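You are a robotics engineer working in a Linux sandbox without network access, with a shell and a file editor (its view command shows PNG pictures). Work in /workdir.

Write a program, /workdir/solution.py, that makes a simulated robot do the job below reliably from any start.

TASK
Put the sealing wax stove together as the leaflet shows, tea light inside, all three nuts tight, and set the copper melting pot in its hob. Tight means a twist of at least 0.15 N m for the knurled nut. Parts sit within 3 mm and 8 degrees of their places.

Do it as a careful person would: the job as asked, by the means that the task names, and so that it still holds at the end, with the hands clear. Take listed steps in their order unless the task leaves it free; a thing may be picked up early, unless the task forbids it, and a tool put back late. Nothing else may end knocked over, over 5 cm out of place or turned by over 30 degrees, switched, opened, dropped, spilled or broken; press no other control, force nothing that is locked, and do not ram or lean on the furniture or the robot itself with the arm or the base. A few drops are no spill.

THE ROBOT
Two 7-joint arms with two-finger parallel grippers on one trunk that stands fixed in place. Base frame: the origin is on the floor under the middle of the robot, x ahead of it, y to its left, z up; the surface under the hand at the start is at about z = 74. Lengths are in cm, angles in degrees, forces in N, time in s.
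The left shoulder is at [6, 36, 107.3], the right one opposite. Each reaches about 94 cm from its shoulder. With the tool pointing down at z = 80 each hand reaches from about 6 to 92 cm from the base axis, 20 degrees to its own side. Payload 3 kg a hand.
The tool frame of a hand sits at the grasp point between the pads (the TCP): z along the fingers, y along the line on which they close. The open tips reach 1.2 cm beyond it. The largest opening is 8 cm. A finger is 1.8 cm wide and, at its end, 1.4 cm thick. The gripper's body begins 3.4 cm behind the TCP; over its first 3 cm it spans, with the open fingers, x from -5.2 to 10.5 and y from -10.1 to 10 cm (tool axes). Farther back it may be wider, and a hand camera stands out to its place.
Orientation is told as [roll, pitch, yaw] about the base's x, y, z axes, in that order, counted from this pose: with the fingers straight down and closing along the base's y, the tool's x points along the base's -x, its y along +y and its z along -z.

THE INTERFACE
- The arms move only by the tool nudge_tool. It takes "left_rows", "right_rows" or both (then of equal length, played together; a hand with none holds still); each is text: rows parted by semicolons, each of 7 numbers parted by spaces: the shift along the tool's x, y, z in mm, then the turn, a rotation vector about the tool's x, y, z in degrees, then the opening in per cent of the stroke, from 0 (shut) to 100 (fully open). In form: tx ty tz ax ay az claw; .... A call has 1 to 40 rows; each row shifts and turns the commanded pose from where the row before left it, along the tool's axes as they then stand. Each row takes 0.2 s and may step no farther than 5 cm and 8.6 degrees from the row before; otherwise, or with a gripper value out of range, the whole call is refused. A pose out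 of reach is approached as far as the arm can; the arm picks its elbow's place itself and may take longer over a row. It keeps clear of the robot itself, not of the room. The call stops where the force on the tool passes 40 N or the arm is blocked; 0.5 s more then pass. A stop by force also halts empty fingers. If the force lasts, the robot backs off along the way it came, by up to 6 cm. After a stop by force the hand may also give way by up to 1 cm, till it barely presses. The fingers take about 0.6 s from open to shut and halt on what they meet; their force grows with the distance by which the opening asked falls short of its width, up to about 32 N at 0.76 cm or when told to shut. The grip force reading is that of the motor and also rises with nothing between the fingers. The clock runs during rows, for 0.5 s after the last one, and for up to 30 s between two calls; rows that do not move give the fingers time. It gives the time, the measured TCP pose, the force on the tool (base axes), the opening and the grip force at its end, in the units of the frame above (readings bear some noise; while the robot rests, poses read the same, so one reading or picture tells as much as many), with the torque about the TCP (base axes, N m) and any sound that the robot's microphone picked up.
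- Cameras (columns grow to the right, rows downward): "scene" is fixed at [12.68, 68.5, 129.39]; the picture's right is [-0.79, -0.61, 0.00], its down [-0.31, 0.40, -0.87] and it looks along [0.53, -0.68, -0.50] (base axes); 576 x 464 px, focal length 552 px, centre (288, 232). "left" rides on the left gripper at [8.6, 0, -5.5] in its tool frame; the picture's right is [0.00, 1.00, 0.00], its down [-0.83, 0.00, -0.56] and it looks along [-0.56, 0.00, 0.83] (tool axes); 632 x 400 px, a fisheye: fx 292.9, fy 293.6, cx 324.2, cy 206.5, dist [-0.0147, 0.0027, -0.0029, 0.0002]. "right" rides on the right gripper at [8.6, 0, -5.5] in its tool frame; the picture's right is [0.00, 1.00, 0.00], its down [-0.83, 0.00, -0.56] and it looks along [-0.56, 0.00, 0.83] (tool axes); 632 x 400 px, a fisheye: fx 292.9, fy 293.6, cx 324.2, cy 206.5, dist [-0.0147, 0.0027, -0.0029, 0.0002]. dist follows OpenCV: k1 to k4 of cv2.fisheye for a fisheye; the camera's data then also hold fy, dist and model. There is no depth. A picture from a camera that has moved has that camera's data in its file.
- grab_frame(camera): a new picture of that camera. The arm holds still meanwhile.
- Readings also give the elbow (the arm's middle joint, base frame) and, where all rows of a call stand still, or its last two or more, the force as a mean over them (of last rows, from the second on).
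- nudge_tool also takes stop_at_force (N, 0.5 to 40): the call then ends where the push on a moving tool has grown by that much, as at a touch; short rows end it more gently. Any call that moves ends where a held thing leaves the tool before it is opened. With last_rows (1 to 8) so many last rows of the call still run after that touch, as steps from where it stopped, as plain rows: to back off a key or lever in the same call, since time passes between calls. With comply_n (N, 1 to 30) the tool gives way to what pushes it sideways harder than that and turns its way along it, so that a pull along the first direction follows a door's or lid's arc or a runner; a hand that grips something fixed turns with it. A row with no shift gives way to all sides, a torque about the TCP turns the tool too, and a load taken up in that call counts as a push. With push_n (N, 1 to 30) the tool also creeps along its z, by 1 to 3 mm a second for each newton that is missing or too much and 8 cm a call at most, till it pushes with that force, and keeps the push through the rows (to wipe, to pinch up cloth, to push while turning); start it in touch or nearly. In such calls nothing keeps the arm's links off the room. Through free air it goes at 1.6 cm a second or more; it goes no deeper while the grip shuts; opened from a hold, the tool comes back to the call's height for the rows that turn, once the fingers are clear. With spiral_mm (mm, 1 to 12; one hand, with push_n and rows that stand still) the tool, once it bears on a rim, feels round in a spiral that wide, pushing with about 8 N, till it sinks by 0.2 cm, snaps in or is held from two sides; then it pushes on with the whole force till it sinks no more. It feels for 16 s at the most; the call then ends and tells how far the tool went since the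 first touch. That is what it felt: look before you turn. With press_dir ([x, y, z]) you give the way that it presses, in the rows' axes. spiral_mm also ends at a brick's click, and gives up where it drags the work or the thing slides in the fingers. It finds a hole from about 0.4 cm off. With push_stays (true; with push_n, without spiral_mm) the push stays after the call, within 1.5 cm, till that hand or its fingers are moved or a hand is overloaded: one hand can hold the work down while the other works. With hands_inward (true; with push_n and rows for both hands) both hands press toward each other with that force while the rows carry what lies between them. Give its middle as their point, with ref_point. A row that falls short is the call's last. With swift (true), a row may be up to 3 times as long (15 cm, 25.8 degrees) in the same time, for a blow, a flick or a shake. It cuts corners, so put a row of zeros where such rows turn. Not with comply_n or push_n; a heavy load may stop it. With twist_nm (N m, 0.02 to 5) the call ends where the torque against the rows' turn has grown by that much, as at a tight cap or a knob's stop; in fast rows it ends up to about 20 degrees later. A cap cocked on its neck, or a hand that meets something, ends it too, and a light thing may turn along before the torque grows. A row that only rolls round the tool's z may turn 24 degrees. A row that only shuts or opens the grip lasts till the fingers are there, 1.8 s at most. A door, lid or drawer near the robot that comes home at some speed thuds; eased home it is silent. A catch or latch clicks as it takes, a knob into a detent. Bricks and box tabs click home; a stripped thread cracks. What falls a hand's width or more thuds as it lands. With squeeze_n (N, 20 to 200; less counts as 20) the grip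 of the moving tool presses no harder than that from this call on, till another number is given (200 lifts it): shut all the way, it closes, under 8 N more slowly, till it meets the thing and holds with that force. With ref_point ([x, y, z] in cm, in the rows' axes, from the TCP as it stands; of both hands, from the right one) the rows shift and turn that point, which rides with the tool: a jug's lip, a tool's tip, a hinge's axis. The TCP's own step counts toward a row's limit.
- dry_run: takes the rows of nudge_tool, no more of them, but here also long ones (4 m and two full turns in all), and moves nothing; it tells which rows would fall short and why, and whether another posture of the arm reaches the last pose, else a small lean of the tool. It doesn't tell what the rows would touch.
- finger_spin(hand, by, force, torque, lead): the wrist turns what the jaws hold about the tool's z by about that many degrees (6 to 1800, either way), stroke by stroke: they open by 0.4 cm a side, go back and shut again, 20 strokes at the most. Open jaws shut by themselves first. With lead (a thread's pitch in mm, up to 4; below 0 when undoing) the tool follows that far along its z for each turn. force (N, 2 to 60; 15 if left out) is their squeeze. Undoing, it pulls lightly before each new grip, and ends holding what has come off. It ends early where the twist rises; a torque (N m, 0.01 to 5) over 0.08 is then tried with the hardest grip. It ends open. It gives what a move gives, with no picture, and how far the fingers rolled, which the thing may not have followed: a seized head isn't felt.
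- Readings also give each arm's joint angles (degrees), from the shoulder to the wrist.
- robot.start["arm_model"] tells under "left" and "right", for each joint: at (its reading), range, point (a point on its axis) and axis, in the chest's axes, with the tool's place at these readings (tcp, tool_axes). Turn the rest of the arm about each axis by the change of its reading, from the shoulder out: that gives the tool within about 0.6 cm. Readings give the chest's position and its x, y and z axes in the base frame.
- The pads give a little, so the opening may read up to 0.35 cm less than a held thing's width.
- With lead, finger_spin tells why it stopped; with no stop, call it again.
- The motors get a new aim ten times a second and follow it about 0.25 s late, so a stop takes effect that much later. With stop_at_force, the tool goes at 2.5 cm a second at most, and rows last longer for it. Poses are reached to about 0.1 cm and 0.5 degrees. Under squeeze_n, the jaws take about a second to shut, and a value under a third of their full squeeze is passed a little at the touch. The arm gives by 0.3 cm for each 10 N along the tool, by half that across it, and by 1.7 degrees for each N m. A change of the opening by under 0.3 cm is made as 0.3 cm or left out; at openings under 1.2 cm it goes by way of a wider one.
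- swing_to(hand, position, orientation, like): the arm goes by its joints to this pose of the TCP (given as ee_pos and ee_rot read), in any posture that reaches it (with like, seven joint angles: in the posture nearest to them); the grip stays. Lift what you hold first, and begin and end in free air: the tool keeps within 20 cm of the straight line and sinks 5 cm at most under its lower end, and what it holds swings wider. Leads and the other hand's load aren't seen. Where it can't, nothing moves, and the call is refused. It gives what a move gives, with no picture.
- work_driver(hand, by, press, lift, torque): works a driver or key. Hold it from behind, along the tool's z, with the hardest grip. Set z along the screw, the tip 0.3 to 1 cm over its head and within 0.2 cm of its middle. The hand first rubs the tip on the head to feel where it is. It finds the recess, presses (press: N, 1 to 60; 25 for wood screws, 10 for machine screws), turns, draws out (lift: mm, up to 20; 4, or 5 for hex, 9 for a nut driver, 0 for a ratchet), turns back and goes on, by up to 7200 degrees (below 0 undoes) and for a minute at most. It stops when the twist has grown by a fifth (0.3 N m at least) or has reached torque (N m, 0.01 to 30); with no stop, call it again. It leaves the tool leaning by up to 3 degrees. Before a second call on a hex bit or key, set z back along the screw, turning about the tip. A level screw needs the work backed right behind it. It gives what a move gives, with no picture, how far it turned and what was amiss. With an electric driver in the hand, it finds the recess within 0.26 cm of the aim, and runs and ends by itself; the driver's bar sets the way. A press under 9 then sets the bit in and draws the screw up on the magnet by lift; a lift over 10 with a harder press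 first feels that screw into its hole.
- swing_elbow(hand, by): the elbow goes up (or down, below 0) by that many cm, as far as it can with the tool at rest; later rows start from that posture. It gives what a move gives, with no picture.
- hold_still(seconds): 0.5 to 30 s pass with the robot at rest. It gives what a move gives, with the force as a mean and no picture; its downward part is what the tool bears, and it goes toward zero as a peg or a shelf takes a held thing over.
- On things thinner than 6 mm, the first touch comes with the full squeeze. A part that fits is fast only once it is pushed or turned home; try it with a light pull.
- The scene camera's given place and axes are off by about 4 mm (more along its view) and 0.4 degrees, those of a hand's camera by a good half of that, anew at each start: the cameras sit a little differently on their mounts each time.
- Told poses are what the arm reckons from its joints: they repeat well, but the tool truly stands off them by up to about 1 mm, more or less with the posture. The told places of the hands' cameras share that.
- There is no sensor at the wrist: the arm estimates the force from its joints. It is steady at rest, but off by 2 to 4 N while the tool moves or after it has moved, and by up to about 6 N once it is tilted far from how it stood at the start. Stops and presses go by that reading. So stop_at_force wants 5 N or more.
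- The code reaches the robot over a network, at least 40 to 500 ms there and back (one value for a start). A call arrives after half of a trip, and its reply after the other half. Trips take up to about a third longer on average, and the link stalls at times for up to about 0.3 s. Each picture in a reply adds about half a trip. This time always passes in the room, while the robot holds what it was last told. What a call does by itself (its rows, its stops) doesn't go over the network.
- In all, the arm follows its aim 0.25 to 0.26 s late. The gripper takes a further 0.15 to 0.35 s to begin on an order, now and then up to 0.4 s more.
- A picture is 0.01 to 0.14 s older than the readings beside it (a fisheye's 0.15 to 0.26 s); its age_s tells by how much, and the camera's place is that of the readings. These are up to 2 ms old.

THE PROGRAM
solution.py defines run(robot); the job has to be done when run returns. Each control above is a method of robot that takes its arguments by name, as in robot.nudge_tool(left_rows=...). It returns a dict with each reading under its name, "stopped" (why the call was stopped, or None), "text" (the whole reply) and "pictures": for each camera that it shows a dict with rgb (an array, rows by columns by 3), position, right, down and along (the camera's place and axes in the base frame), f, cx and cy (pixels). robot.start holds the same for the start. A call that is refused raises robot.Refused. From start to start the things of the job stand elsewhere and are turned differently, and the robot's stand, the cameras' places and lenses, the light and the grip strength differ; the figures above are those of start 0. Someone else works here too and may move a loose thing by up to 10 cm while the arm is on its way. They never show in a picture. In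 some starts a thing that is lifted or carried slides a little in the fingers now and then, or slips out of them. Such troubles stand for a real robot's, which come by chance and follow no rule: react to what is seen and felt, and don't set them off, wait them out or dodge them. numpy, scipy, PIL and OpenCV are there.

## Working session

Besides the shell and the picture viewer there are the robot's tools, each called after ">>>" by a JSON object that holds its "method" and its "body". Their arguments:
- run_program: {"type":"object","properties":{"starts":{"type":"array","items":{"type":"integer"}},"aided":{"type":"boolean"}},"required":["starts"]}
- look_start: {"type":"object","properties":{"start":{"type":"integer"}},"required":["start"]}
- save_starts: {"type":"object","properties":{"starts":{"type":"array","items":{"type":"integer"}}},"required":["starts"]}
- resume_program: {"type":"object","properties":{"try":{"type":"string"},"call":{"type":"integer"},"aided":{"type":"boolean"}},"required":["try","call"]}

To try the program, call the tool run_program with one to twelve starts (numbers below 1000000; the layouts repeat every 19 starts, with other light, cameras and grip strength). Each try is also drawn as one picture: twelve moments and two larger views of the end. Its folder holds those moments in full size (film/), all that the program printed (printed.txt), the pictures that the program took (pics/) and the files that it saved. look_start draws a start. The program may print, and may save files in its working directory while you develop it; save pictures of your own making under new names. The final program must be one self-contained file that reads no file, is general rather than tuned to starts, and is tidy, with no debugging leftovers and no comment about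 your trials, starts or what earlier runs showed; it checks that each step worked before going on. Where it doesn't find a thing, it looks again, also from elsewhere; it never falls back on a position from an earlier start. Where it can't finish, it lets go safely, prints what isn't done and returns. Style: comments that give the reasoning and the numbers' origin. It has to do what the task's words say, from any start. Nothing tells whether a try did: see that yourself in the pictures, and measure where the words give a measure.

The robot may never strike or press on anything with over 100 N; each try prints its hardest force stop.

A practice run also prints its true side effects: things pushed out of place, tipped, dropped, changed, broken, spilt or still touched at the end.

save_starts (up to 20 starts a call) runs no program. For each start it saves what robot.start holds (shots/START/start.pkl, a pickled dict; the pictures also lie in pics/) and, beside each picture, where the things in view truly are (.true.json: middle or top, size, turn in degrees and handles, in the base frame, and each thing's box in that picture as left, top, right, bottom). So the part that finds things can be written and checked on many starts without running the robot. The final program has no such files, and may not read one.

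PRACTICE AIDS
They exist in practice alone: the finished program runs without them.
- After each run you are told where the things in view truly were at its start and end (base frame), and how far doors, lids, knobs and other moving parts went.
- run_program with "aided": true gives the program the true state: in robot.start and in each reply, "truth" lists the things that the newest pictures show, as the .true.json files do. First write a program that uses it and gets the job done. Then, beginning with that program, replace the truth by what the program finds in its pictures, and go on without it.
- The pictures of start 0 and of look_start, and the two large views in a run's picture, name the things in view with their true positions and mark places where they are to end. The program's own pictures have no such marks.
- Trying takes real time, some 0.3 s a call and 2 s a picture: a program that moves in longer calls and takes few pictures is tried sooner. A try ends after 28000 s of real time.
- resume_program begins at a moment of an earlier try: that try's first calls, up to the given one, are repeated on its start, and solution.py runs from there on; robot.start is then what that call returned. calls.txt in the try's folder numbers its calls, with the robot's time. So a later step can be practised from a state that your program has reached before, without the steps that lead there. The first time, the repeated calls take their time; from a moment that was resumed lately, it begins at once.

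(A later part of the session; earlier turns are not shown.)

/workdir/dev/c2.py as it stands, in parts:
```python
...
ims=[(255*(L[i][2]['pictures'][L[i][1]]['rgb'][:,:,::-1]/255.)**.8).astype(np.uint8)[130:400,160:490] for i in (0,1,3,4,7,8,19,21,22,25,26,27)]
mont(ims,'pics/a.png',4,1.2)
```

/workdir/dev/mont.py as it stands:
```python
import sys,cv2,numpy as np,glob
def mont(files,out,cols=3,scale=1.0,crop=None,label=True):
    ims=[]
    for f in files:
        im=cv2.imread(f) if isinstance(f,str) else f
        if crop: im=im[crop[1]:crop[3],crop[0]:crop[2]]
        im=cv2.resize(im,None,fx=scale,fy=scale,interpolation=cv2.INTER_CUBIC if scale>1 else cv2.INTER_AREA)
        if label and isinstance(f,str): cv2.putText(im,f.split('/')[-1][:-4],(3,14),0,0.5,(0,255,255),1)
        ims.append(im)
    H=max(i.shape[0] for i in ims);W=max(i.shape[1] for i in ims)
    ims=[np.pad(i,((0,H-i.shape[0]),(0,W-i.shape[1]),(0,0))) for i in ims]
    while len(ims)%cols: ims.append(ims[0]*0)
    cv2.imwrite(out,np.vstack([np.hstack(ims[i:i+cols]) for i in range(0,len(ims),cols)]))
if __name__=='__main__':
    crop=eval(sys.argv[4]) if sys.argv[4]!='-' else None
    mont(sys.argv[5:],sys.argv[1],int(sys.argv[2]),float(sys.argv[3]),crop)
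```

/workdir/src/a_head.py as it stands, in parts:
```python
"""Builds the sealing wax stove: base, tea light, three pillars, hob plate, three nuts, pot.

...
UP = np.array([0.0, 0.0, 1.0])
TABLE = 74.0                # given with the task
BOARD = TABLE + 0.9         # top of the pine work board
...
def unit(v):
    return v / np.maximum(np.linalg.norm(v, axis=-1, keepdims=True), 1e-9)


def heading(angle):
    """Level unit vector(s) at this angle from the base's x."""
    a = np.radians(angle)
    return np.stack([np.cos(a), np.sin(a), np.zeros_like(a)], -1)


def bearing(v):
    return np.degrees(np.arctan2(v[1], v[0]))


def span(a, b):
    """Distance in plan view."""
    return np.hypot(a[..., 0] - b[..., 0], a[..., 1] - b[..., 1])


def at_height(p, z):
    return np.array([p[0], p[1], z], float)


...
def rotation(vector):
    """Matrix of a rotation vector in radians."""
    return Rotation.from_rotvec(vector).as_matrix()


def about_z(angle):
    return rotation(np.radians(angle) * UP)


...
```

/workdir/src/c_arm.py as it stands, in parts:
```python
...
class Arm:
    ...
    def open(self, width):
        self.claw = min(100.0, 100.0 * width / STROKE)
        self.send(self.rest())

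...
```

```bash
cd /workdir && cat > src/b_vision.py <<'E'

# ---------------------------------------------------------------- the parts

# Sizes were measured on the parts. A part's origin is the middle of its underside.
Drum = namedtuple("Drum", "stuff r z0 z1 x y", defaults=(0.0, 0.0))
Hole = namedtuple("Hole", "stuff r z x y", defaults=(0.0, 0.0))

STUDS = 4.6 * heading(np.array([0.0, 120.0, 240.0]))
DECK, RECESS, HOB, STUD_TIP = 2.2, 1.7, 7.2, 8.35       # heights over the base's underside
DRUMS = {
    "base": [Drum("walnut", 6.58, 0, DECK)] + [Drum("brass", 0.28, DECK, STUD_TIP, *s[:2]) for s in STUDS],
    "tea light": [Drum("wax", 1.9, 0, 1.6)],
    "pillar": [Drum("brass", 0.7, 0, 4.6)],
    "plate": [Drum("iron", 5.88, 0, 0.4)],
    "nut": [Drum("brass", 1.2, 0.4, 1.4), Drum("brass", 0.675, 0, 0.4)],
    "pot": [Drum("copper", 2.1, 0.8, 2.6), Drum("copper", 1.575, 0, 0.8)],
}
HOLES = {
    "pillar": [Hole("brass", 0.36, 4.6), Hole("brass", 0.36, 0)],
    "plate": [Hole("iron", 1.68, 0.4)] + [Hole("any", 0.36, 0.4, *s[:2]) for s in STUDS],
    "nut": [Hole("brass", 0.3, 1.4), Hole("brass", 0.3, 0)],
}


class Part:
    """A thing of the job and where it is."""

    def __init__(self, kind, pos, axes=np.eye(3), drums=None, holes=None):
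        self.kind, self.pos, self.axes = kind, np.array(pos, float), np.array(axes)
        self.drums = DRUMS[kind] if drums is None else drums
        self.holes = HOLES.get(kind, []) if holes is None else holes
        self.radius = max(d.r for d in self.drums)
        self.height = max(d.z1 for d in self.drums)
        self.support = 0.0      # share of its outline that the last fit found in the pictures

    def placed(self, pos, axes):
        return Part(self.kind, pos, axes, self.drums, self.holes)

    def point(self, local):
        return self.pos + np.asarray(local, float) @ self.axes.T

    @property
    def middle(self):
        return self.point(UP * self.height / 2)

    @property
    def tilt(self):
        return np.degrees(np.arccos(np.clip(self.axes[2, 2], -1, 1)))

    @property
    def yaw(self):
        return bearing(self.axes[:, 0])

    def rims(self):
        ring = heading(np.arange(0.0, 360.0, 15.0))
        return self.point(np.vstack([(d.x, d.y, z) + d.r * ring for d in self.drums for z in (d.z0, d.z1)]))

    def outline(self, eye):
        """The edges seen from the eye: points, tangents, outward directions and materials."""
        eye = (eye - self.pos) @ self.axes
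        spacing = np.linalg.norm(eye) / 120      # about 2.5 pixels
        pieces = []

        def rim(shape, z):
            ring = heading(np.linspace(0, 360, int(np.clip(6.28 * shape.r / spacing, 14, 120)), endpoint=False))
            return (shape.x, shape.y, z) + shape.r * ring, np.cross(UP, ring), ring

        def add(owner, stuff, points, along, out):
            seen = ~self.hides(eye, points, owner, stuff)
            pieces.append((points[seen], along[seen], out[seen], np.full(seen.sum(), stuff, object)))

        for drum in self.drums:
            for z, side in ((drum.z0, -1), (drum.z1, 1)):
                points, along, ring = rim(drum, z)
                wall_seen = np.sum((eye - points) * ring, 1) > 0
                face_seen = side * (eye[2] - z) > 0
                keep = wall_seen != face_seen
                if drum.stuff == "wax":                     # its cup mirrors what is around it
                    keep = np.full(len(points), side > 0 and face_seen)
                elif drum.stuff in ("walnut", "iron"):      # their lower edges drown in shadow
                    keep &= side > 0
                out = np.where((wall_seen & (not face_seen))[:, None], side * UP, ring)
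                add(drum, drum.stuff, points[keep], along[keep], out[keep])
            to_eye = (eye - (drum.x, drum.y, 0)) * (1, 1, 0)
            if drum.stuff in ("brass", "copper") and np.linalg.norm(to_eye) > 1.2 * drum.r:
                graze = np.degrees(np.arccos(drum.r / np.linalg.norm(to_eye)))
                length = (drum.z1 - drum.z0) * np.linalg.norm(to_eye) / np.linalg.norm(eye)
                z = np.linspace(drum.z0, drum.z1, int(length / spacing) + 2)[1:-1, None]
                for out in heading(bearing(to_eye) + np.array([graze, -graze])):
                    add(drum, drum.stuff, (drum.x, drum.y, 0) + drum.r * out + z * UP, 0 * z + UP, 0 * z + out)
        for hole in self.holes:
            if (eye[2] - hole.z) * (1 if hole.z > 0 else -1) > 0.3 * np.linalg.norm(eye):
                points, along, ring = rim(hole, hole.z)
                keep = (np.sum((eye - points) * ring, 1) > 0) | (hole.stuff != "iron")
                add(None, hole.stuff, points[keep], along[keep], -ring[keep])
        points, along, out, stuff = (np.concatenate(column) for column in zip(*pieces))
        return self.point(points), along @ self.axes.T, out @ self.axes.T, stuff

    def hides(self, eye, points, owner, stuff):
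        """Whether another drum covers these points, or backs them with the same material."""
        hidden = np.zeros(len(points), bool)
        ray = points - eye
        for drum in self.drums:
            if drum is owner:
                continue
            start = eye[:2] - (drum.x, drum.y)
            a = np.sum(ray[:, :2] ** 2, 1) + 1e-9
            mid = -(ray[:, :2] @ start) / a
            half = np.sqrt(np.maximum(mid ** 2 - (start @ start - drum.r ** 2) / a, 0))
            faces = (np.array([drum.z0, drum.z1]) - eye[2]) / (ray[:, 2:] + 1e-9)
            enter, leave = np.maximum(mid - half, faces.min(1)), np.minimum(mid + half, faces.max(1))
            hidden |= (enter < leave) & ((enter < 0.995) | (owner is not None and drum.stuff == stuff))
        return hidden


# ---------------------------------------------------------------- pictures

LENS = np.array([8.6, 0.0, -5.5])       # a hand camera's place in the tool frame, as given
_cos, _sin = np.cos(np.radians(34.29)), np.sin(np.radians(34.29))
LENS_AXES = np.array([[0, 1, 0], [-_cos, 0, -_sin], [-_sin, 0, _cos]]).T

# Colours are taken relative to the pine board's, which removes a camera's cast and gain.
# Each material has a mix of red, green and blue that falls when its outline is crossed outward.
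SIGNALS = {"brass": (0.5, 0.5, -1.0), "copper": (1.0, -0.5, -0.5), "wax": (0.0, 0.3, 0.5),
           "walnut": (0.0, -0.5, -0.5), "iron": (-1.0, 0.0, 0.0), "any": (0.4, 0.4, 0.2)}


def ramp(value, none, full):
    return np.clip((value - none) / (full - none), 0, 1)


class Camera:
    """What has been learnt about one hand camera: its true seat and the board's colour in it."""

    def __init__(self):
        self.error = np.zeros(6)        # shift and rotation vector, in the tool frame
        self.pine = None


class View:
    """A picture with the pose of the hand that took it."""

    def __init__(self, picture, camera, tcp, axes, opening):
        self.lens, self.camera, self.tcp, self.axes, self.opening = picture, camera, tcp, axes, opening
        self.image = picture["rgb"].astype(np.float32)
        if camera.pine is None:         # the board fills most of the place in front of the robot
            place = np.stack(np.meshgrid(np.arange(62.0, 82), np.arange(-25.0, 25), [BOARD]), -1).reshape(-1, 3)
            camera.pine = np.median(self.sample(self.image, self.project(place[self.sees(place)])), 0)
        self.image /= camera.pine
        self.maps = {}

    @property
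    def eye(self):
        return self.tcp + self.axes @ (LENS + self.camera.error[:3])

    def project(self, points):
        c = (points - self.eye) @ (self.axes @ rotation(self.camera.error[3:]) @ LENS_AXES)
        r = np.hypot(c[..., 0], c[..., 1]) + 1e-9
        t = np.arctan2(r, c[..., 2])
        bent = t * np.polyval([*self.lens["dist"][::-1], 1.0], t * t) / r
        return np.stack([self.lens["cx"] + self.lens["f"] * bent * c[..., 0],
                         self.lens["cy"] + self.lens["fy"] * bent * c[..., 1]], -1)

    def sees(self, points):
        """Whether points lie in the lit part of the fisheye picture, and not behind the hand."""
        u, v = np.moveaxis(self.project(points), -1, 0)
        seen = (v > 3) & (v < 352) & (np.hypot(u - self.lens["cx"], v - self.lens["cy"]) < 295)
        ray = (points - self.tcp) @ self.axes - LENS + 1e-9
        for box in finger_boxes(self.opening):
            ends = (box - LENS) / ray[..., None, :]
            enter, leave = ends.min(-2).max(-1), ends.max(-2).min(-1)
            seen &= (enter > leave) | (enter > 0.99)
        return seen

    @staticmethod
    def sample(image, uv):
        flat = uv.reshape(len(uv), -1, 2).astype(np.float32)
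        values = cv2.remap(image, flat, None, cv2.INTER_LINEAR, borderMode=cv2.BORDER_REPLICATE)
        return values.reshape(uv.shape[:-1] + image.shape[2:])

    def likeness(self, stuff):
        """From 0 to 1, how well each pixel's colour fits a material.

        Relative to the board, green/red and blue/red are 0.8 and 0.25 for brass, 0.2 to 0.5 and
        0.2 for copper, 0.8 and 0.8 for walnut, 1.15 and 1.6 for the plate, 1.14 and 1.43 for
        wax, 1.25 and 1.6 for the table. Plate, table and wax differ in red: 0.3, 0.6, 1.15.
        """
        if not self.maps:
            red, green, blue = cv2.split(cv2.GaussianBlur(self.image, (0, 0), 1.0) + 0.01)
            green, blue = green / red, blue / red
            self.maps = {
                "pine": ramp(blue, 0.7, 0.85) * ramp(blue, 1.35, 1.2) * ramp(green, 0.88, 0.94),
                "brass": ramp(blue, 0.8, 0.45) * ramp(green, 0.55, 0.68),
                "copper": ramp(blue, 0.9, 0.6) * ramp(green, 0.75, 0.6),
                "walnut": ramp(blue, 0.4, 0.6) * ramp(green, 0.97, 0.88) * ramp(red, 0.9, 0.7),
                "iron": ramp(blue, 1.15, 1.35) * ramp(red, 0.6, 0.4),
                "wax": ramp(blue, 1.1, 1.25) * ramp(green, 1.24, 1.18) * ramp(red, 0.5, 0.7),
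            }
        return self.maps[stuff]

    def edges(self, uv, normal, stuff, reach):
        """Looks along each normal for the steepest edge; gives its offset and whether there is one."""
        t = np.arange(-reach - 1, reach + 1.01, 0.5)
        side = normal[:, None, ::-1] * (1, -1)
        line = uv[:, None] + t[:, None] * normal[:, None]
        colour = sum(self.sample(self.image, line + k * side) for k in (-1, 0, 1)) / 3
        signal = np.einsum("ntc,nc->nt", colour, np.array([SIGNALS[s] for s in stuff]))
        fall = -2 * gaussian_filter1d(signal, 1.6, axis=1, order=1, mode="nearest")
        fall[stuff == "any"] = np.abs(fall[stuff == "any"])
        i = (fall * (1 - 0.4 * (t / (reach + 1)) ** 2))[:, 2:-2].argmax(1) + 2
        before, peak, after = (fall[np.arange(len(uv)), i + k] for k in (-1, 0, 1))
        offset = t[i] + np.clip(0.25 * (before - after) / np.minimum(before - 2 * peak + after, -1e-6), -0.5, 0.5)
        return offset, (peak > 0.025) & (np.abs(offset) < reach)


def finger_boxes(opening):
    """The two fingers as boxes in the tool frame: tips 1.4 thick, shanks wider and farther out."""
    gap = opening / 2
    right = [np.array([(-0.95, gap, -0.7), (0.95, gap + 1.45, 1.25)]),
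             np.array([(-1.15, gap + 0.4, -3.4), (1.15, gap + 2.8, -0.7)])]
    return right + [np.sort(box * (1, -1, 1), axis=0) for box in right]


# Expected errors (cm and radians) of a first guess; they say what a fit may change.
FLAT = np.array([2, 2, 1e-3, 1e-4, 1e-4, 0.3])          # stands on a known surface
LOOSE = np.array([2, 2, 1, 0.4, 0.4, 0.3])
SEATING = np.array([0.25] * 3 + [0.005] * 3)            # a camera on its mount, as given


def fit(guess, views, doubt, reaches=(9, 6, 4, 3, 2, 2), frame=np.eye(3), calibrate=False):
    """Moves a part till its outline lies on the edges in the pictures.

    Each round looks for edges within a reach of so many pixels and takes a robust Gauss-Newton
    step. With calibrate, the seat of the views' camera is solved for along with the part.
    """
    part, moved, camera = guess.placed(guess.pos, guess.axes), np.zeros(6), views[0].camera
    for reach in reaches:
        slopes, offsets, shares, middle = [], [], [], part.middle
        for view in views:
            points, along, out, stuff = part.outline(view.eye)
            seen = view.sees(points)
            if seen.sum() < 8:
                continue
            points, along, out, stuff = points[seen], along[seen], out[seen], stuff[seen]
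            uv = view.project(points)
            shift = np.stack([view.project(points + 1e-3 * e) - uv for e in np.eye(3)], -1) / 1e-3
            normal = unit(np.einsum("nij,nj->ni", shift, along))[:, ::-1] * (1, -1)
            slope = np.einsum("ni,nij->nj", normal, shift)
            outward = np.where(np.sum(slope * out, 1) < 0, -1.0, 1.0)[:, None]
            offset, found = view.edges(uv, normal * outward, stuff, reach)
            slope = slope * outward
            slopes.append(np.hstack([slope @ frame, np.cross(points - middle, slope) @ frame,
                                     -slope @ view.axes, -np.cross(points - view.eye, slope) @ view.axes])[found])
            offsets.append(offset[found])
            shares.append((np.sum(found & (np.abs(offset) < 1.2)), len(offset)))
        if not shares:
            part.support = 0.0
            break
        size = 12 if calibrate else 6
        slope, offset = np.vstack(slopes)[:, :size], np.concatenate(offsets)
        prior, so_far = np.r_[doubt, SEATING][:size] ** -2.0, np.r_[moved, camera.error][:size]
        step = np.zeros(size)
        for scale in (reach, reach / 2, reach / 4):
            weighted = slope.T / (1 + ((offset - slope @ step) / scale) ** 2)
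            step = np.linalg.solve(weighted @ slope + np.diag(prior), weighted @ offset - prior * so_far)
        moved += step[:6]
        turn = rotation(frame @ step[3:6])
        part = part.placed(middle + frame @ step[:3] + turn @ (part.pos - middle), turn @ part.axes)
        part.support = np.divide(*np.sum(shares, 0))
        if calibrate:
            camera.error = camera.error + step[6:]
    return part


def plan_view(views, stuff, cells):
    """How well the colour fits at each cell, in the view where it fits least; NaN where unseen."""
    layers = [np.where(v.sees(cells), v.sample(v.likeness(stuff), v.project(cells)), np.nan) for v in views]
    return np.array(layers)


CELL = 0.25


def cells_around(centre, half_x, half_y, z):
    x, y = np.arange(-half_x, half_x, CELL) + centre[0], np.arange(-half_y, half_y, CELL) + centre[1]
    return np.stack(np.meshgrid(x, y, [z], indexing="ij"), -1)[:, :, 0]


# For each kind: its material, the height at which to look for it and the radius it fills there.
PATCHES = {"base": ("walnut", BOARD + DECK, 5.5), "plate": ("iron", BOARD + 1.5, 5.0),
           "tea light": ("wax", BOARD + 1.4, 1.3), "pot": ("copper", BOARD + 1.6, 1.5),
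           "nut": ("brass", BOARD + 0.5, 0.75), "pillar": ("brass", BOARD + 0.5, 0.45)}


def patches(views, kind, centre, half_x, half_y):
    """Places where all views that see them show the kind's colour, the likeliest first."""
    stuff, z, radius = PATCHES[kind]
    cells = cells_around(centre, half_x, half_y, z)
    size = 2 * int(radius / CELL) + 1
    disc = cv2.getStructuringElement(cv2.MORPH_ELLIPSE, (size, size)).astype(np.float32)
    layers = plan_view(views, stuff, cells)
    count = np.isfinite(layers).sum(0)
    agreed = np.nansum(layers, 0) / np.maximum(count, min(2, len(views)))
    score = cv2.filter2D(agreed.astype(np.float32), -1, disc / disc.sum(), borderType=cv2.BORDER_CONSTANT)
    score = cv2.GaussianBlur(score, (0, 0), 1.5)
    peaks = (score > 0.3) & (score == maximum_filter(score, size + 4))
    return cells[peaks][np.argsort(-score[peaks])]


def with_yaw(part, views):
    """Turns the base or the plate so that its studs or holes lie where the pictures show them."""
    angles = np.arange(0.0, 360.0, 2.0)
    score = np.zeros(len(angles))
    for view in views:
        if part.kind == "base":
            points = part.pos + 4.6 * heading(angles)[:, None] + np.linspace(DECK + 0.5, STUD_TIP, 12)[:, None] * UP
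            value = view.sample(view.likeness("brass"), view.project(points)).mean(1)
        else:
            points = part.pos + np.linspace(4.45, 4.75, 3)[:, None] * heading(angles)[:, None] + 0.4 * UP
            value = np.log(view.sample(view.image, view.project(points)).mean((1, 2)) + 0.02)
            value = np.abs(value - gaussian_filter1d(value, 8, mode="wrap"))
        score += gaussian_filter1d(value * view.sees(points[:, -1]), 1.5, mode="wrap")
    return part.placed(part.pos, about_z(angles[score.reshape(3, -1).sum(0).argmax()]))


def lying(kind, middle, tilt, toward):
    """A part with this middle whose axis leans so far toward a bearing."""
    axes = rotation(np.radians(tilt) * heading(toward + 90.0))
    return Part(kind, middle - axes[:, 2] * Part(kind, middle).height / 2, axes)


def recognise(views, kind, place):
    """The pose of a part of this kind near the place that fits the pictures best."""
    if kind in ("base", "plate"):
        part = Part(kind, at_height(place, BOARD + 1.4 * (kind == "plate")), drums=DRUMS[kind][:1], holes=HOLES.get(kind, [])[:1])
        part = fit(part, views, FLAT, (14, 9, 5))
        return fit(with_yaw(Part(kind, part.pos), views), views, LOOSE * (1, 1, 1, 0.1, 0.1, 1), (5, 4, 3, 2, 2))
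    half = Part(kind, place).height / 2
    standing = max((fit(Part(kind, at_height(place, z)), views, FLAT) for z in (BOARD, TABLE)), key=lambda p: p.support)
    if standing.support > 0.8:
        return standing
    if kind == "pillar":
        guesses = [lying(kind, at_height(place, BOARD + 0.4), 90, a) for a in range(0, 180, 30)]
    else:       # propped on the board's edge, or upside down
        guesses = [lying(kind, at_height(place, BOARD + half - 0.4), 35, a) for a in range(0, 360, 90)]
        guesses.append(lying(kind, at_height(place, BOARD + half), 180, 0))
    other = max((fit(g, views, LOOSE, (9, 7, 5, 4, 3, 2, 2)) for g in guesses), key=lambda p: p.support)
    return other if other.support > standing.support + 0.1 else standing

E
cat > dev/load.py <<'E'
import sys,pickle,glob,time,os
sys.path.insert(0,'/workdir/dev')
from mont import mont
exec(open('/workdir/src/a_head.py').read()+open('/workdir/src/b_vision.py').read())
np.set_printoptions(precision=2,suppress=True,linewidth=200)
KIND={'stove base':'base','tea light':'tea light','brass pillar':'pillar','hob plate':'plate','knurled nut':'nut','copper melting pot':'pot'}
def load(run):
    L=pickle.load(open(f'/workdir/runs/{run}/log.pkl','rb')); C={'left':Camera(),'right':Camera()}
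    for e in L:
        if isinstance(e['pic']['rgb'],bytes): e['pic']['rgb']=cv2.imdecode(np.frombuffer(e['pic']['rgb'],np.uint8),1)
        e['v']=View(e['pic'],C[e['side']],e['pos'],e['axes'],e['op'])
    return L,C
def truth(e,kind,near=None):
    T=[t for t in e['truth'] or [] if KIND.get(t['name'])==kind]
    if near is not None: T.sort(key=lambda t:np.linalg.norm(np.array(t['centre'])-near))
    return T
def show(v,parts,size=140,scale=2,at=None):
    im=cv2.resize((255*(v.lens['rgb'][:,:,::-1]/255.)**0.75).astype(np.uint8),None,fx=scale,fy=scale,interpolation=cv2.INTER_CUBIC)
    for p in parts:
        P=p.outline(v.eye)[0]; P=P[v.sees(P)]
        for u in v.project(P): cv2.circle(im,tuple(((u+0.5)*scale*16-8).astype(int).tolist()),12,(0,255,0),-1,cv2.LINE_AA,4)
    if size is None: return im
    c=(v.project(parts[0].middle if at is None else at)*scale).astype(int); s=size*scale//2
    im=np.pad(im,((s,s),(s,s),(0,0))); c=np.clip(c,0,[632*scale,400*scale]); return im[c[1]:c[1]+2*s,c[0]:c[0]+2*s].copy()
E
cat > dev/t1.py <<'E'
exec(open('dev/load.py').read())
for n in (0,4,12,15,18,1,10,7):
    L,C=load(f'012_start{n}'); S=[e['v'] for e in L if e['tag']=='survey']
    t0=time.time(); print('== start',n,C['left'].pine,C['right'].pine)
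    for kind in PATCHES:
        P=patches(S,kind,np.array([70,-3.]),24,54); out=[]
        for p in P[:8]:
            q=recognise(S,kind,p); T=truth(L[0],kind,q.middle); 
            if T and span(np.array(T[0]['centre']),q.middle)<2: out.append('%.2f ok(%.1f,t%d/%d)'%(q.support,np.linalg.norm(T[0]['centre']-q.middle),q.tilt,T[0]['tilt']))
            else: out.append('%.2f@%d,%d'%(q.support,*q.middle[:2]))
        print('  ',kind,len(P),' '.join(out))
    print('   time %.1f'%(time.time()-t0))
print([t for e in L for t in e['truth'] if 'leaf' in t['name']][0])
E
python dev/t1.py
```

```text
== start 0 [136.08 113.06  83.43] [111.66  95.85  73.49]
   base 1 0.90 ok(0.5,t0/0)
   plate 2 0.75 ok(0.5,t0/0) 0.10@61,-52
   tea light 33 0.61@91,10 0.61@91,22 0.47@91,1 0.54@92,-4 0.16@48,-48 0.58@90,28 0.96 ok(0.5,t29/26) 0.43@47,35
   pot 1 0.85 ok(0.3,t18/0)
   nut 9 0.83 ok(0.4,t13/0) 0.83 ok(0.5,t13/0) 0.89 ok(0.4,t12/0) 0.39@61,5 0.48@76,22 0.53@57,37 0.09@72,-4 0.20@67,1
   pillar 12 0.23@60,-29 0.28@66,-9 0.32@75,-26 0.69 ok(0.4,t0/0) 0.51 ok(0.9,t0/0) 0.60 ok(0.9,t0/0) 0.19@70,-3 0.14@67,1
   time 6.5
== start 4 [158.77 134.03  99.12] [149.53 121.95  86.22]
   base 1 0.80 ok(0.6,t0/0)
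   plate 3 0.86 ok(0.6,t0/0) 0.00@61,-52 0.21@87,-16
   tea light 26 0.57@89,-6 0.44@92,2 0.51@86,-15 0.58@92,5 0.79 ok(0.1,t0/0) 0.37@47,-47 0.56@47,-25 0.44@47,35
   pot 1 0.72 ok(0.1,t0/0)
   nut 8 0.71 ok(0.1,t0/0) 0.72 ok(0.9,t31/0) 0.77 ok(0.1,t56/49) 0.47@66,28 0.37@78,11 0.50@60,26 0.15@67,-10 0.16@69,-4
   pillar 10 0.23@62,-26 0.37@53,-35 0.35@78,-19 0.65 ok(0.3,t0/0) 0.48 ok(0.3,t0/0) 0.61 ok(0.3,t0/0) 0.14@68,-8 0.13@68,-4
   time 6.4
== start 12 [124.65 107.51  77.76] [115.64 104.03  78.93]
   base 1 0.93 ok(0.3,t0/0)
   plate 2 0.84 ok(0.4,t0/0) 0.16@59,-52
   tea light 21 0.00@48,-47 0.61@91,9 0.97 ok(0.3,t0/0) 0.50@92,2 0.29@47,-24 0.12@50,-29 0.27@47,0 0.42@47,37
   pot 1 0.78 ok(0.3,t0/0)
   nut 10 0.81 ok(0.4,t0/0) 0.89 ok(0.3,t60/49) 0.85 ok(0.3,t60/49) 0.36@69,-2 0.49@72,32 0.45@78,19 0.19@71,-3 0.17@71,0
   pillar 14 0.40@80,10 0.23@58,-24 0.22@59,-15 0.79 ok(0.3,t0/0) 0.75 ok(0.4,t0/0) 0.76 ok(0.4,t0/0) 0.28@71,-2 0.35 ok(1.3,t138/0)
   time 6.3
== start 15 [116.95 104.7   80.22] [95.27 80.64 59.91]
   base 1 0.66 ok(0.7,t0/0)
   plate 2 0.71 ok(0.6,t0/0) 0.13@60,-52
   tea light 26 0.53@88,-15 0.46@90,-5 0.50@90,6 0.14@48,-44 0.31@88,-22 0.56@91,14 0.77 ok(0.3,t29/28) 0.35@47,-20
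   pot 1 0.67 ok(0.1,t0/0)
   nut 9 0.45 ok(0.2,t0/0) 0.57 ok(0.3,t15/0) 0.72 ok(0.3,t12/0) 0.46@72,14 0.37@57,2 0.61@53,31 0.13@69,0 0.24@74,4
   pillar 12 0.31@71,-10 0.29@78,-16 0.26@77,-26 0.53 ok(0.7,t0/0) 0.79 ok(0.5,t0/0) 0.39 ok(0.7,t0/0) 0.17@68,0 0.17@75,4
   time 6.5
== start 18 [124.34 102.98  74.27] [143.04 121.87  91.6 ]
   base 2 0.74 ok(0.5,t1/0) 0.27@91,3
   plate 2 0.65 ok(0.3,t0/0) 0.01@61,-52
   tea light 25 0.39@86,6 0.46@86,17 0.46@88,-1 0.38@87,-6 0.45@87,-11 0.55@86,25 0.71 ok(0.5,t0/0) 0.52@47,-45
   pot 1 0.74 ok(0.4,t0/0)
   nut 7 0.75 ok(0.4,t10/0) 0.56 ok(0.5,t0/0) 0.74 ok(0.4,t26/34) 0.45@80,6 0.46@67,26 0.33@83,-10 0.59@51,17
   pillar 13 0.31@56,-34 0.42@73,-28 0.17@53,2 0.46 ok(0.4,t0/0) 0.54 ok(0.2,t0/0) 0.24@82,-9 0.38 ok(0.2,t0/0) 0.12@74,-14
   time 6.1
== start 1 [142.79 107.68  73.07] [133.04 110.45  80.44]
   base 1 0.83 ok(0.3,t0/0)
   plate 2 0.68 ok(0.3,t0/0) 0.13@59,-48
   tea light 59 0.00@48,-46 0.00@48,-45 0.00@49,-45 0.00@49,-45 0.00@49,-46 0.00@49,-46 0.00@49,-46 0.00@48,-45
   pot 1 0.72 ok(0.2,t0/0)
   nut 9 0.66 ok(0.3,t12/0) 0.71 ok(0.4,t0/0) 0.72 ok(0.4,t11/0) 0.46@79,13 0.49@83,25 0.47@79,28 0.41@77,-1 0.17@85,-3
   pillar 17 0.20@59,-28 0.27@67,-3 0.29@67,-12 0.59 ok(0.2,t0/0) 0.62 ok(0.2,t0/0) 0.61 ok(0.2,t0/0) 0.33@77,0 0.20@84,-3
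   time 6.3
== start 10 [127.85 112.61  86.23] [164.15 141.05 107.  ]
   base 1 0.66 ok(0.7,t2/2)
   plate 3 0.72 ok(0.6,t1/0) 0.07@55,-50 0.12@61,-50
   tea light 24 0.50@92,-12 0.51@89,-2 0.56@90,-20 0.99 ok(0.5,t3/0) 0.29@49,-25 0.90@47,-49 0.40@47,36 0.37@47,-4
   pot 1 0.95 ok(1.2,t168/0)
   nut 7 0.59 ok(0.5,t0/0) 0.92 ok(0.7,t8/0) 0.75 ok(0.7,t13/0) 0.41@62,20 0.28@56,20 0.40@70,16 0.20@57,-12
   pillar 8 0.50@67,-50 0.22@56,-39 0.29@72,-4 0.54 ok(0.3,t0/0) 0.49 ok(0.3,t0/0) 0.47 ok(0.3,t0/0) 0.34@58,-47 0.18@57,-12
   time 6.0
== start 7 [171.29 146.09 109.75] [152.02 136.17 102.39]
   base 1 0.77 ok(0.3,t1/0)
   plate 3 0.72 ok(0.4,t0/0) 0.19@58,-52 0.14@56,-1
   tea light 60 0.51@93,-5 0.44@93,0 0.68 ok(0.1,t0/0) 0.00@48,-47 0.56@90,17 0.00@48,-37 0.19@48,-37 0.20@48,-36
   pot 1 0.70 ok(0.5,t165/0)
   nut 7 0.54 ok(0.3,t0/0) 0.64 ok(0.4,t154/0) 0.65 ok(0.1,t0/0) 0.46@84,12 0.53@78,32 0.48@58,28 0.14@68,2
   pillar 13 0.33@70,-6 0.27@82,-19 0.34@70,-27 0.71 ok(0.3,t0/0) 0.85 ok(0.3,t0/0) 0.74 ok(0.3,t0/0) 0.15@68,3 0.12@68,8
   time 6.0
{'name': 'stove leaflet', 'centre': [103.3, 12.5, 87.3], 'size': [42.0, 19.3, 26.5], 'yaw': -94.0, 'tilt': 0, 'foot_top_z': [74.0, 100.5]}
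```

```bash
cd /workdir && cat >> dev/load.py <<'E'
def calib(L,C,verbose=False):
    S=[e['v'] for e in L if e['tag']=='survey']
    b=recognise(S,'base',patches(S,'base',np.array([70,-3.]),24,54)[0]); out=[]
    for s in ('left','right'):
        V=[e['v'] for e in L if e['tag']=='calib' and e['side']==s]
        q=fit(b,V,np.array([2,2,.3,.03,.03,.3]),(10,8,6,4,3,2,2,2),calibrate=True); out.append(q)
        T=truth(L[0],'base')[0]
        if verbose: print('  ',s,len(V),'sup %.2f'%q.support,q.pos-T['centre']+[0,0,4.1],'tilt %.1f dyaw %.1f'%(q.tilt,(q.yaw-T['yaw']-90+60)%120-60),C[s].error[:3],np.degrees(C[s].error[3:]))
    return S,out
E
cat > dev/t2.py <<'E'
exec(open('dev/load.py').read())
ims=[]
for n in (0,4,12,15,18,1,10,7):
    L,C=load(f'012_start{n}'); print('== start',n); S,B=calib(L,C,True)
    tags=sorted({e['tag'] for e in L}-{'survey','calib'}); o=[]
    for t in tags:
        E=[e for e in L if e['tag']==t]; V=[e['v'] for e in E]; w=t.split(); kind=KIND.get(' '.join(w[:-2]))
        if not kind: continue
        c=np.array([float(w[-2]),float(w[-1]),76]); T=truth(E[0],kind,c)[0]
        P=patches(V,kind,c,8 if kind=='plate' else 3,8 if kind=='plate' else 3)
        if not len(P): o.append(kind+' none'); continue
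        q=recognise(V,kind,P[0]); e=q.middle-T['centre']
        o.append('%s %.2f(%.2f %.2f %.2f)'%(kind[:3],q.support,*e)+(' t%d/%d'%(q.tilt,T['tilt']) if q.tilt>1 or T['tilt'] else '')+(' y%.1f'%((q.yaw-T['yaw']-90+60)%120-60) if kind=='plate' else ''))
        if n in (4,15,18): ims+=[show(V[0],[q],100 if kind!='plate' else 200,2 if kind!='plate' else 1)]
    print('   ',' | '.join(o))
mont(ims,'pics/a.png',7)
E
python dev/t2.py
```

```text
== start 0
   left 4 sup 0.88 [-0.01  0.05 -0.41] tilt 0.2 dyaw 0.3 [-0.06  0.08  0.07] [-0.02 -0.08 -0.2 ]
   right 4 sup 0.88 [-0.04 -0.02 -0.52] tilt 0.0 dyaw 0.5 [ 0.11 -0.11  0.03] [-0.21  0.21 -0.46]
    pil 0.41(-0.09 0.06 -0.00) | pil 0.43(-0.06 0.07 -0.00) | pil 0.44(-0.09 0.05 -0.00) | pot 0.95(0.06 -0.06 -0.53) t2/0 | pla 0.90(0.05 0.07 -0.38) y0.3 | nut 0.98(-0.06 -0.05 -0.52) t3/0 | nut 1.00(-0.01 -0.02 -0.53) t1/0 | nut 1.00(0.02 0.01 -0.57) t5/0 | tea 0.98(0.07 -0.05 -0.45) t31/26
== start 4
   left 4 sup 0.90 [-0.01  0.01  0.27] tilt 0.1 dyaw -0.1 [-0.28  0.17 -0.07] [-0.32  0.18 -0.08]
   right 4 sup 0.88 [-0.02  0.17  0.22] tilt 0.1 dyaw -0.1 [ 0.01  0.03 -0.12] [-0.01 -0.08  0.07]
    pil 0.41(0.04 -0.01 0.00) | pil 0.46(0.04 -0.05 0.00) | pil 0.54(0.03 -0.03 0.00) | pot 0.92(0.11 0.09 0.16) t2/0 | pla 0.90(-0.01 0.03 0.30) y0.1 | nut 0.98(0.03 0.08 0.31) t54/49 | nut 0.99(-0.00 0.12 0.23) t3/0 | nut 0.85(0.10 0.17 0.00) | tea 0.88(-0.01 0.11 0.18) t5/0
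== start 12
   left 2 sup 0.92 [ 0.05 -0.13 -0.09] tilt 0.4 dyaw -0.6 [-0.05  0.07 -0.03] [-0.22  0.14  0.01]
   right 3 sup 0.87 [ 0.08 -0.1   0.14] tilt 0.3 dyaw -0.2 [-0.19  0.1  -0.33] [ 0.05  0.21 -0.23]
    pil 0.62(0.03 -0.08 0.00) | pil 0.79(-0.01 -0.11 0.00) | pil 0.80(-0.03 -0.08 0.00) | pot 0.88(0.04 -0.13 0.90) t176/0 | pla 0.90(-0.04 -0.08 -0.00) y-0.2 | nut 0.98(0.06 -0.07 0.24) t55/49 | nut 0.95(0.04 -0.08 0.28) t56/49 | nut 0.87(-0.07 -0.10 -0.00) | tea 1.00(-0.04 -0.13 0.13) t5/0
== start 15
   left 4 sup 0.89 [ 0.02 -0.02  0.03] tilt 0.1 dyaw 0.1 [-0.35  0.26  0.04] [-0.12 -0.06 -0.4 ]
   right 4 sup 0.88 [ 0.02  0.01 -0.07] tilt 0.1 dyaw 0.1 [ 0.04 -0.11 -0.03] [-0.27  0.17 -0.36]
    pil 0.80(-0.02 0.02 0.00) | pil 0.83(-0.01 -0.01 0.00) | pil 0.95(0.03 -0.04 0.00) | pot 0.93(-0.11 0.02 -0.00) | pla 0.93(-0.03 0.03 0.08) y0.6 | nut 0.88(-0.08 0.08 -0.00) | nut 0.93(-0.07 -0.00 -0.00) | nut 0.87(-0.00 0.05 -0.00) | tea 1.00(0.05 0.02 -0.10) t29/28
== start 18
   left 2 sup 0.92 [-0.01 -0.06 -0.24] tilt 0.3 dyaw -0.6 [-0.07 -0.19  0.04] [-0.23  0.28  0.16]
   right 4 sup 0.86 [ 0.09 -0.07 -0.08] tilt 0.1 dyaw -0.3 [0.05 0.13 0.2 ] [-0.24  0.13 -0.3 ]
    pil 0.70(-0.08 0.05 -0.00) | pil 0.65(-0.05 0.02 -0.00) | pil 0.59(-0.03 0.01 -0.00) | pot 0.91(0.14 -0.03 -0.18) t2/0 | pla 0.90(-0.03 -0.01 -0.17) y0.1 | nut 0.94(0.05 0.04 -0.22) t38/34 | nut 0.88(-0.01 -0.08 -0.00) | nut 0.89(0.07 -0.09 -0.00) | tea 1.00(-0.00 -0.10 -0.14) t4/0
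== start 1
   left 2 sup 0.91 [ 0.1  -0.05  0.05] tilt 1.1 dyaw 0.3 [0.1  0.08 0.05] [ 0.22 -0.17 -0.11]
   right 2 sup 0.92 [-0.01  0.1  -0.05] tilt 0.3 dyaw 0.3 [-0.48  0.21 -0.02] [-0.1   0.1  -0.05]
    pil 0.63(0.07 -0.01 -0.00) | pil 0.76(0.07 -0.07 0.00) | pil 0.80(0.02 0.08 0.00) | pot 0.80(-0.00 0.10 0.00) | pla 0.84(-0.08 -0.12 0.02) t1/0 y0.5 | nut 0.83(0.03 0.04 0.00) | nut 0.71(0.02 -0.13 0.00) | nut 0.92(-0.03 -0.03 0.08) t4/0 | tea 0.95(-0.18 0.02 0.07) t5/0
== start 10
   left 4 sup 0.87 [0.05 0.03 0.21] tilt 1.6 dyaw -0.0 [-0.06  0.18 -0.17] [-0.12 -0.    0.08]
   right 4 sup 0.85 [0.13 0.1  0.55] tilt 1.8 dyaw 0.2 [-0.54  0.09  0.08] [-0.09  0.33  0.05]
    pil 0.55(0.06 -0.11 0.00) | pil 0.46(0.07 -0.03 0.00) | pil 0.55(0.11 -0.03 0.00) | pot 0.92(0.12 0.02 0.56) t3/0 | pla 0.92(0.01 0.02 0.29) y0.2 | nut 0.94(-0.00 0.06 0.59) t8/0 | nut 0.93(0.02 0.01 0.64) t6/0 | nut 0.92(0.02 0.07 0.59) t6/0 | tea 0.98(0.01 0.08 0.56) t4/0
== start 7
   left 4 sup 0.91 [ 0.02  0.08 -0.11] tilt 0.2 dyaw -0.0 [ 0.23 -0.   -0.03] [-0.11  0.36  0.02]
   right 4 sup 0.87 [-0.02  0.08 -0.05] tilt 0.0 dyaw 0.1 [-0.   -0.1   0.06] [-0.14 -0.07 -0.25]
    pil 0.88(0.01 0.08 -0.19) | pil 0.92(-0.05 0.09 -0.00) | pil 0.84(-0.03 0.10 -0.00) | pot 0.93(0.01 0.10 -0.00) | pla 0.92(-0.02 0.08 -0.09) y0.0 | nut 1.00(0.02 0.07 -0.00) | nut 0.98(-0.00 0.07 -0.00) | nut 1.00(-0.02 0.09 -0.00) | tea 0.98(-0.07 0.09 -0.04) t4/0
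```

View /workdir/pics/a.png

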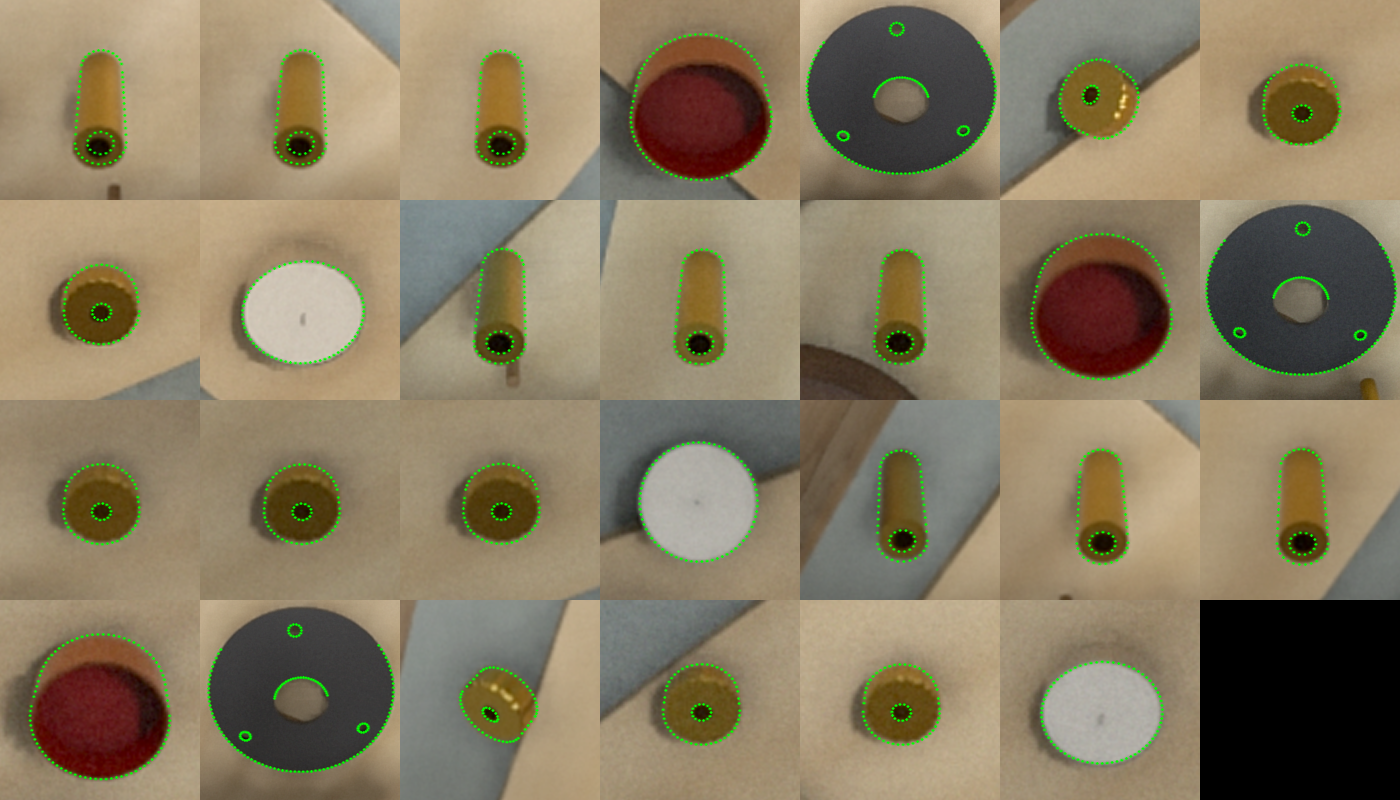

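```bash
cd /workdir && python - <<'E'
s=open('src/b_vision.py').read()
s=s.replace('''    "nut": [Hole("brass", 0.3, 1.4), Hole("brass", 0.3, 0)],
''','''    "nut": [Hole("brass", 0.3, 1.4), Hole("brass", 0.3, 0)],
    "pot": [Hole("lip", 2.02, 2.6)],
''')
s=s.replace('(hole.stuff != "iron")','(hole.r < 1)')
s=s.replace('"any": (0.4, 0.4, 0.2)}','"lip": (0.0, 1.0, 0.0), "any": (0.0, 0.0, 0.0)}')
s=s.replace('SEATING = np.array([0.25] * 3','SEATING = np.array([0.4] * 3')
old=s[s.index('        signal = np.einsum("ntc,nc->nt"'):s.index('        i = (fall *')]
new='''        change = -2 * gaussian_filter1d(colour, 1.6, axis=1, order=1, mode="nearest")
        fall = np.einsum("ntc,nc->nt", change, np.array([SIGNALS[s] for s in stuff]))
        steep = np.linalg.norm(change, axis=2) / np.sqrt(3)
        if MODE == 1 and reach <= 3:
            fall = steep * ramp(gaussian_filter1d(fall, 2.0, axis=1), 0, 0.02)
        if MODE == 2:
            fall = np.sqrt(steep * np.maximum(fall, 0))
        if MODE == 3:
            fall = np.sqrt(steep * np.maximum(fall, 0)) if reach > 3 else steep * ramp(gaussian_filter1d(fall, 2.0, axis=1), 0, 0.02)
        fall[stuff == "any"] = steep[stuff == "any"]
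'''
s=s.replace(old,new)
open('src/b_vision.py','w').write(s)
s=open('dev/load.py').read()
s=s.replace("q=fit(b,V,np.array([2,2,.3,.03,.03,.3])","q=fit(b.placed(at_height(b.pos,BOARD),about_z(b.yaw)),V,np.array([2,2,1e-3,.03,.03,.3])")
open('dev/load.py','w').write(s)
E
cat > dev/t3.py <<'E'
exec(open('dev/load.py').read())
D=[load(f'012_start{n}') for n in (0,4,12,15,18,1,10,7)]
for MODE in (0,1,2,3):
    R={}
    for L,C in D:
        for c in C.values(): c.error[:]=0
        S,B=calib(L,C); R.setdefault('base',[]).append([B[0].support,span(B[0].pos,B[1].pos),0,abs(B[0].yaw-B[1].yaw),0,0])
        for t in sorted({e['tag'] for e in L}-{'survey','calib'}):
            E=[e for e in L if e['tag']==t]; V=[e['v'] for e in E]; w=t.split(); kind=KIND.get(' '.join(w[:-2]))
            if not kind or len(V)<2: continue
            c=np.array([float(w[-2]),float(w[-1]),76]); T=truth(E[0],kind,c)[0]
            if T['tilt']: continue
            g=Part(kind,at_height(T['centre'],T['foot_top_z'][0]),about_z(T['yaw']+90))
            a=fit(g,V,FLAT); b=fit(a,V,LOOSE,(3,2,2)); s=[fit(a,[v],FLAT,(3,2,2)) for v in V]
            R.setdefault(kind,[]).append([a.support,span(s[0].pos,s[1].pos),b.middle[2]-a.middle[2],b.tilt,span(a.pos,g.pos),abs(s[0].yaw-s[1].yaw)*(kind=='plate')])
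    print('MODE',MODE,' support, 1-view gap, dz, tilt, err, dyaw')
    for k,a in R.items(): a=np.array(a); print('  %-10s'%k,'mean',a.mean(0),'worst',np.r_[a[:,0].min(),abs(a[:,1:]).max(0)])
E
python dev/t3.py
```

```text
MODE 0  support, 1-view gap, dz, tilt, err, dyaw
  base       mean [0.9  0.09 0.   0.14 0.   0.  ] worst [0.87 0.19 0.   0.4  0.   0.  ]
  pillar     mean [0.79 0.09 0.02 0.56 0.06 0.  ] worst [0.58 0.24 0.15 1.38 0.12 0.  ]
  pot        mean [0.88 0.08 0.02 2.05 0.11 0.  ] worst [0.69 0.17 0.14 2.69 0.15 0.  ]
  plate      mean [0.88 0.08 0.05 0.35 0.07 0.1 ] worst [0.77 0.19 0.1  1.23 0.16 0.19]
  nut        mean [0.92 0.06 0.01 4.08 0.08 0.  ] worst [0.73 0.17 0.15 6.28 0.15 0.  ]
  tea light  mean [0.79 0.08 0.   5.04 0.11 0.  ] worst [0.64 0.18 0.15 6.16 0.13 0.  ]
MODE 1  support, 1-view gap, dz, tilt, err, dyaw
  base       mean [0.87 0.09 0.   0.19 0.   0.  ] worst [0.83 0.17 0.   0.36 0.   0.  ]
  pillar     mean [0.87 0.09 0.04 0.35 0.06 0.  ] worst [0.56 0.22 0.21 0.82 0.13 0.  ]
  pot        mean [ 0.77  0.09 -0.06  2.51  0.11  0.  ] worst [0.68 0.17 0.14 3.5  0.14 0.  ]
  plate      mean [0.89 0.08 0.04 0.34 0.07 0.1 ] worst [0.81 0.17 0.1  1.06 0.14 0.19]
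  nut        mean [0.92 0.06 0.04 3.16 0.08 0.  ] worst [0.83 0.14 0.18 4.72 0.14 0.  ]
  tea light  mean [ 0.75  0.08 -0.01  4.99  0.11  0.  ] worst [0.6  0.15 0.11 5.84 0.14 0.  ]
MODE 2  support, 1-view gap, dz, tilt, err, dyaw
  base       mean [0.9  0.09 0.   0.16 0.   0.  ] worst [0.87 0.17 0.   0.32 0.   0.  ]
  pillar     mean [0.85 0.09 0.03 0.41 0.06 0.  ] worst [0.59 0.21 0.16 0.91 0.13 0.  ]
  pot        mean [ 0.86  0.07 -0.03  2.1   0.11  0.  ] worst [0.75 0.16 0.09 2.77 0.16 0.  ]
  plate      mean [0.89 0.08 0.04 0.32 0.07 0.1 ] worst [0.81 0.17 0.1  0.97 0.14 0.19]
  nut        mean [0.95 0.06 0.03 3.79 0.08 0.  ] worst [0.78 0.15 0.16 5.56 0.15 0.  ]
  tea light  mean [ 0.77  0.08 -0.01  4.99  0.11  0.  ] worst [0.62 0.15 0.12 5.8  0.14 0.  ]
MODE 3  support, 1-view gap, dz, tilt, err, dyaw
  base       mean [0.87 0.09 0.   0.19 0.   0.  ] worst [0.83 0.17 0.   0.35 0.   0.  ]
  pillar     mean [0.87 0.09 0.04 0.37 0.07 0.  ] worst [0.59 0.21 0.18 0.85 0.13 0.  ]
  pot        mean [ 0.77  0.09 -0.06  2.52  0.11  0.  ] worst [0.68 0.17 0.13 3.51 0.14 0.  ]
  plate      mean [0.89 0.08 0.04 0.33 0.07 0.1 ] worst [0.81 0.16 0.1  0.99 0.14 0.2 ]
  nut        mean [0.92 0.06 0.04 3.16 0.08 0.  ] worst [0.83 0.14 0.18 4.73 0.14 0.  ]
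  tea light  mean [ 0.75  0.08 -0.01  4.99  0.11  0.  ] worst [0.6  0.15 0.11 5.85 0.14 0.  ]
```

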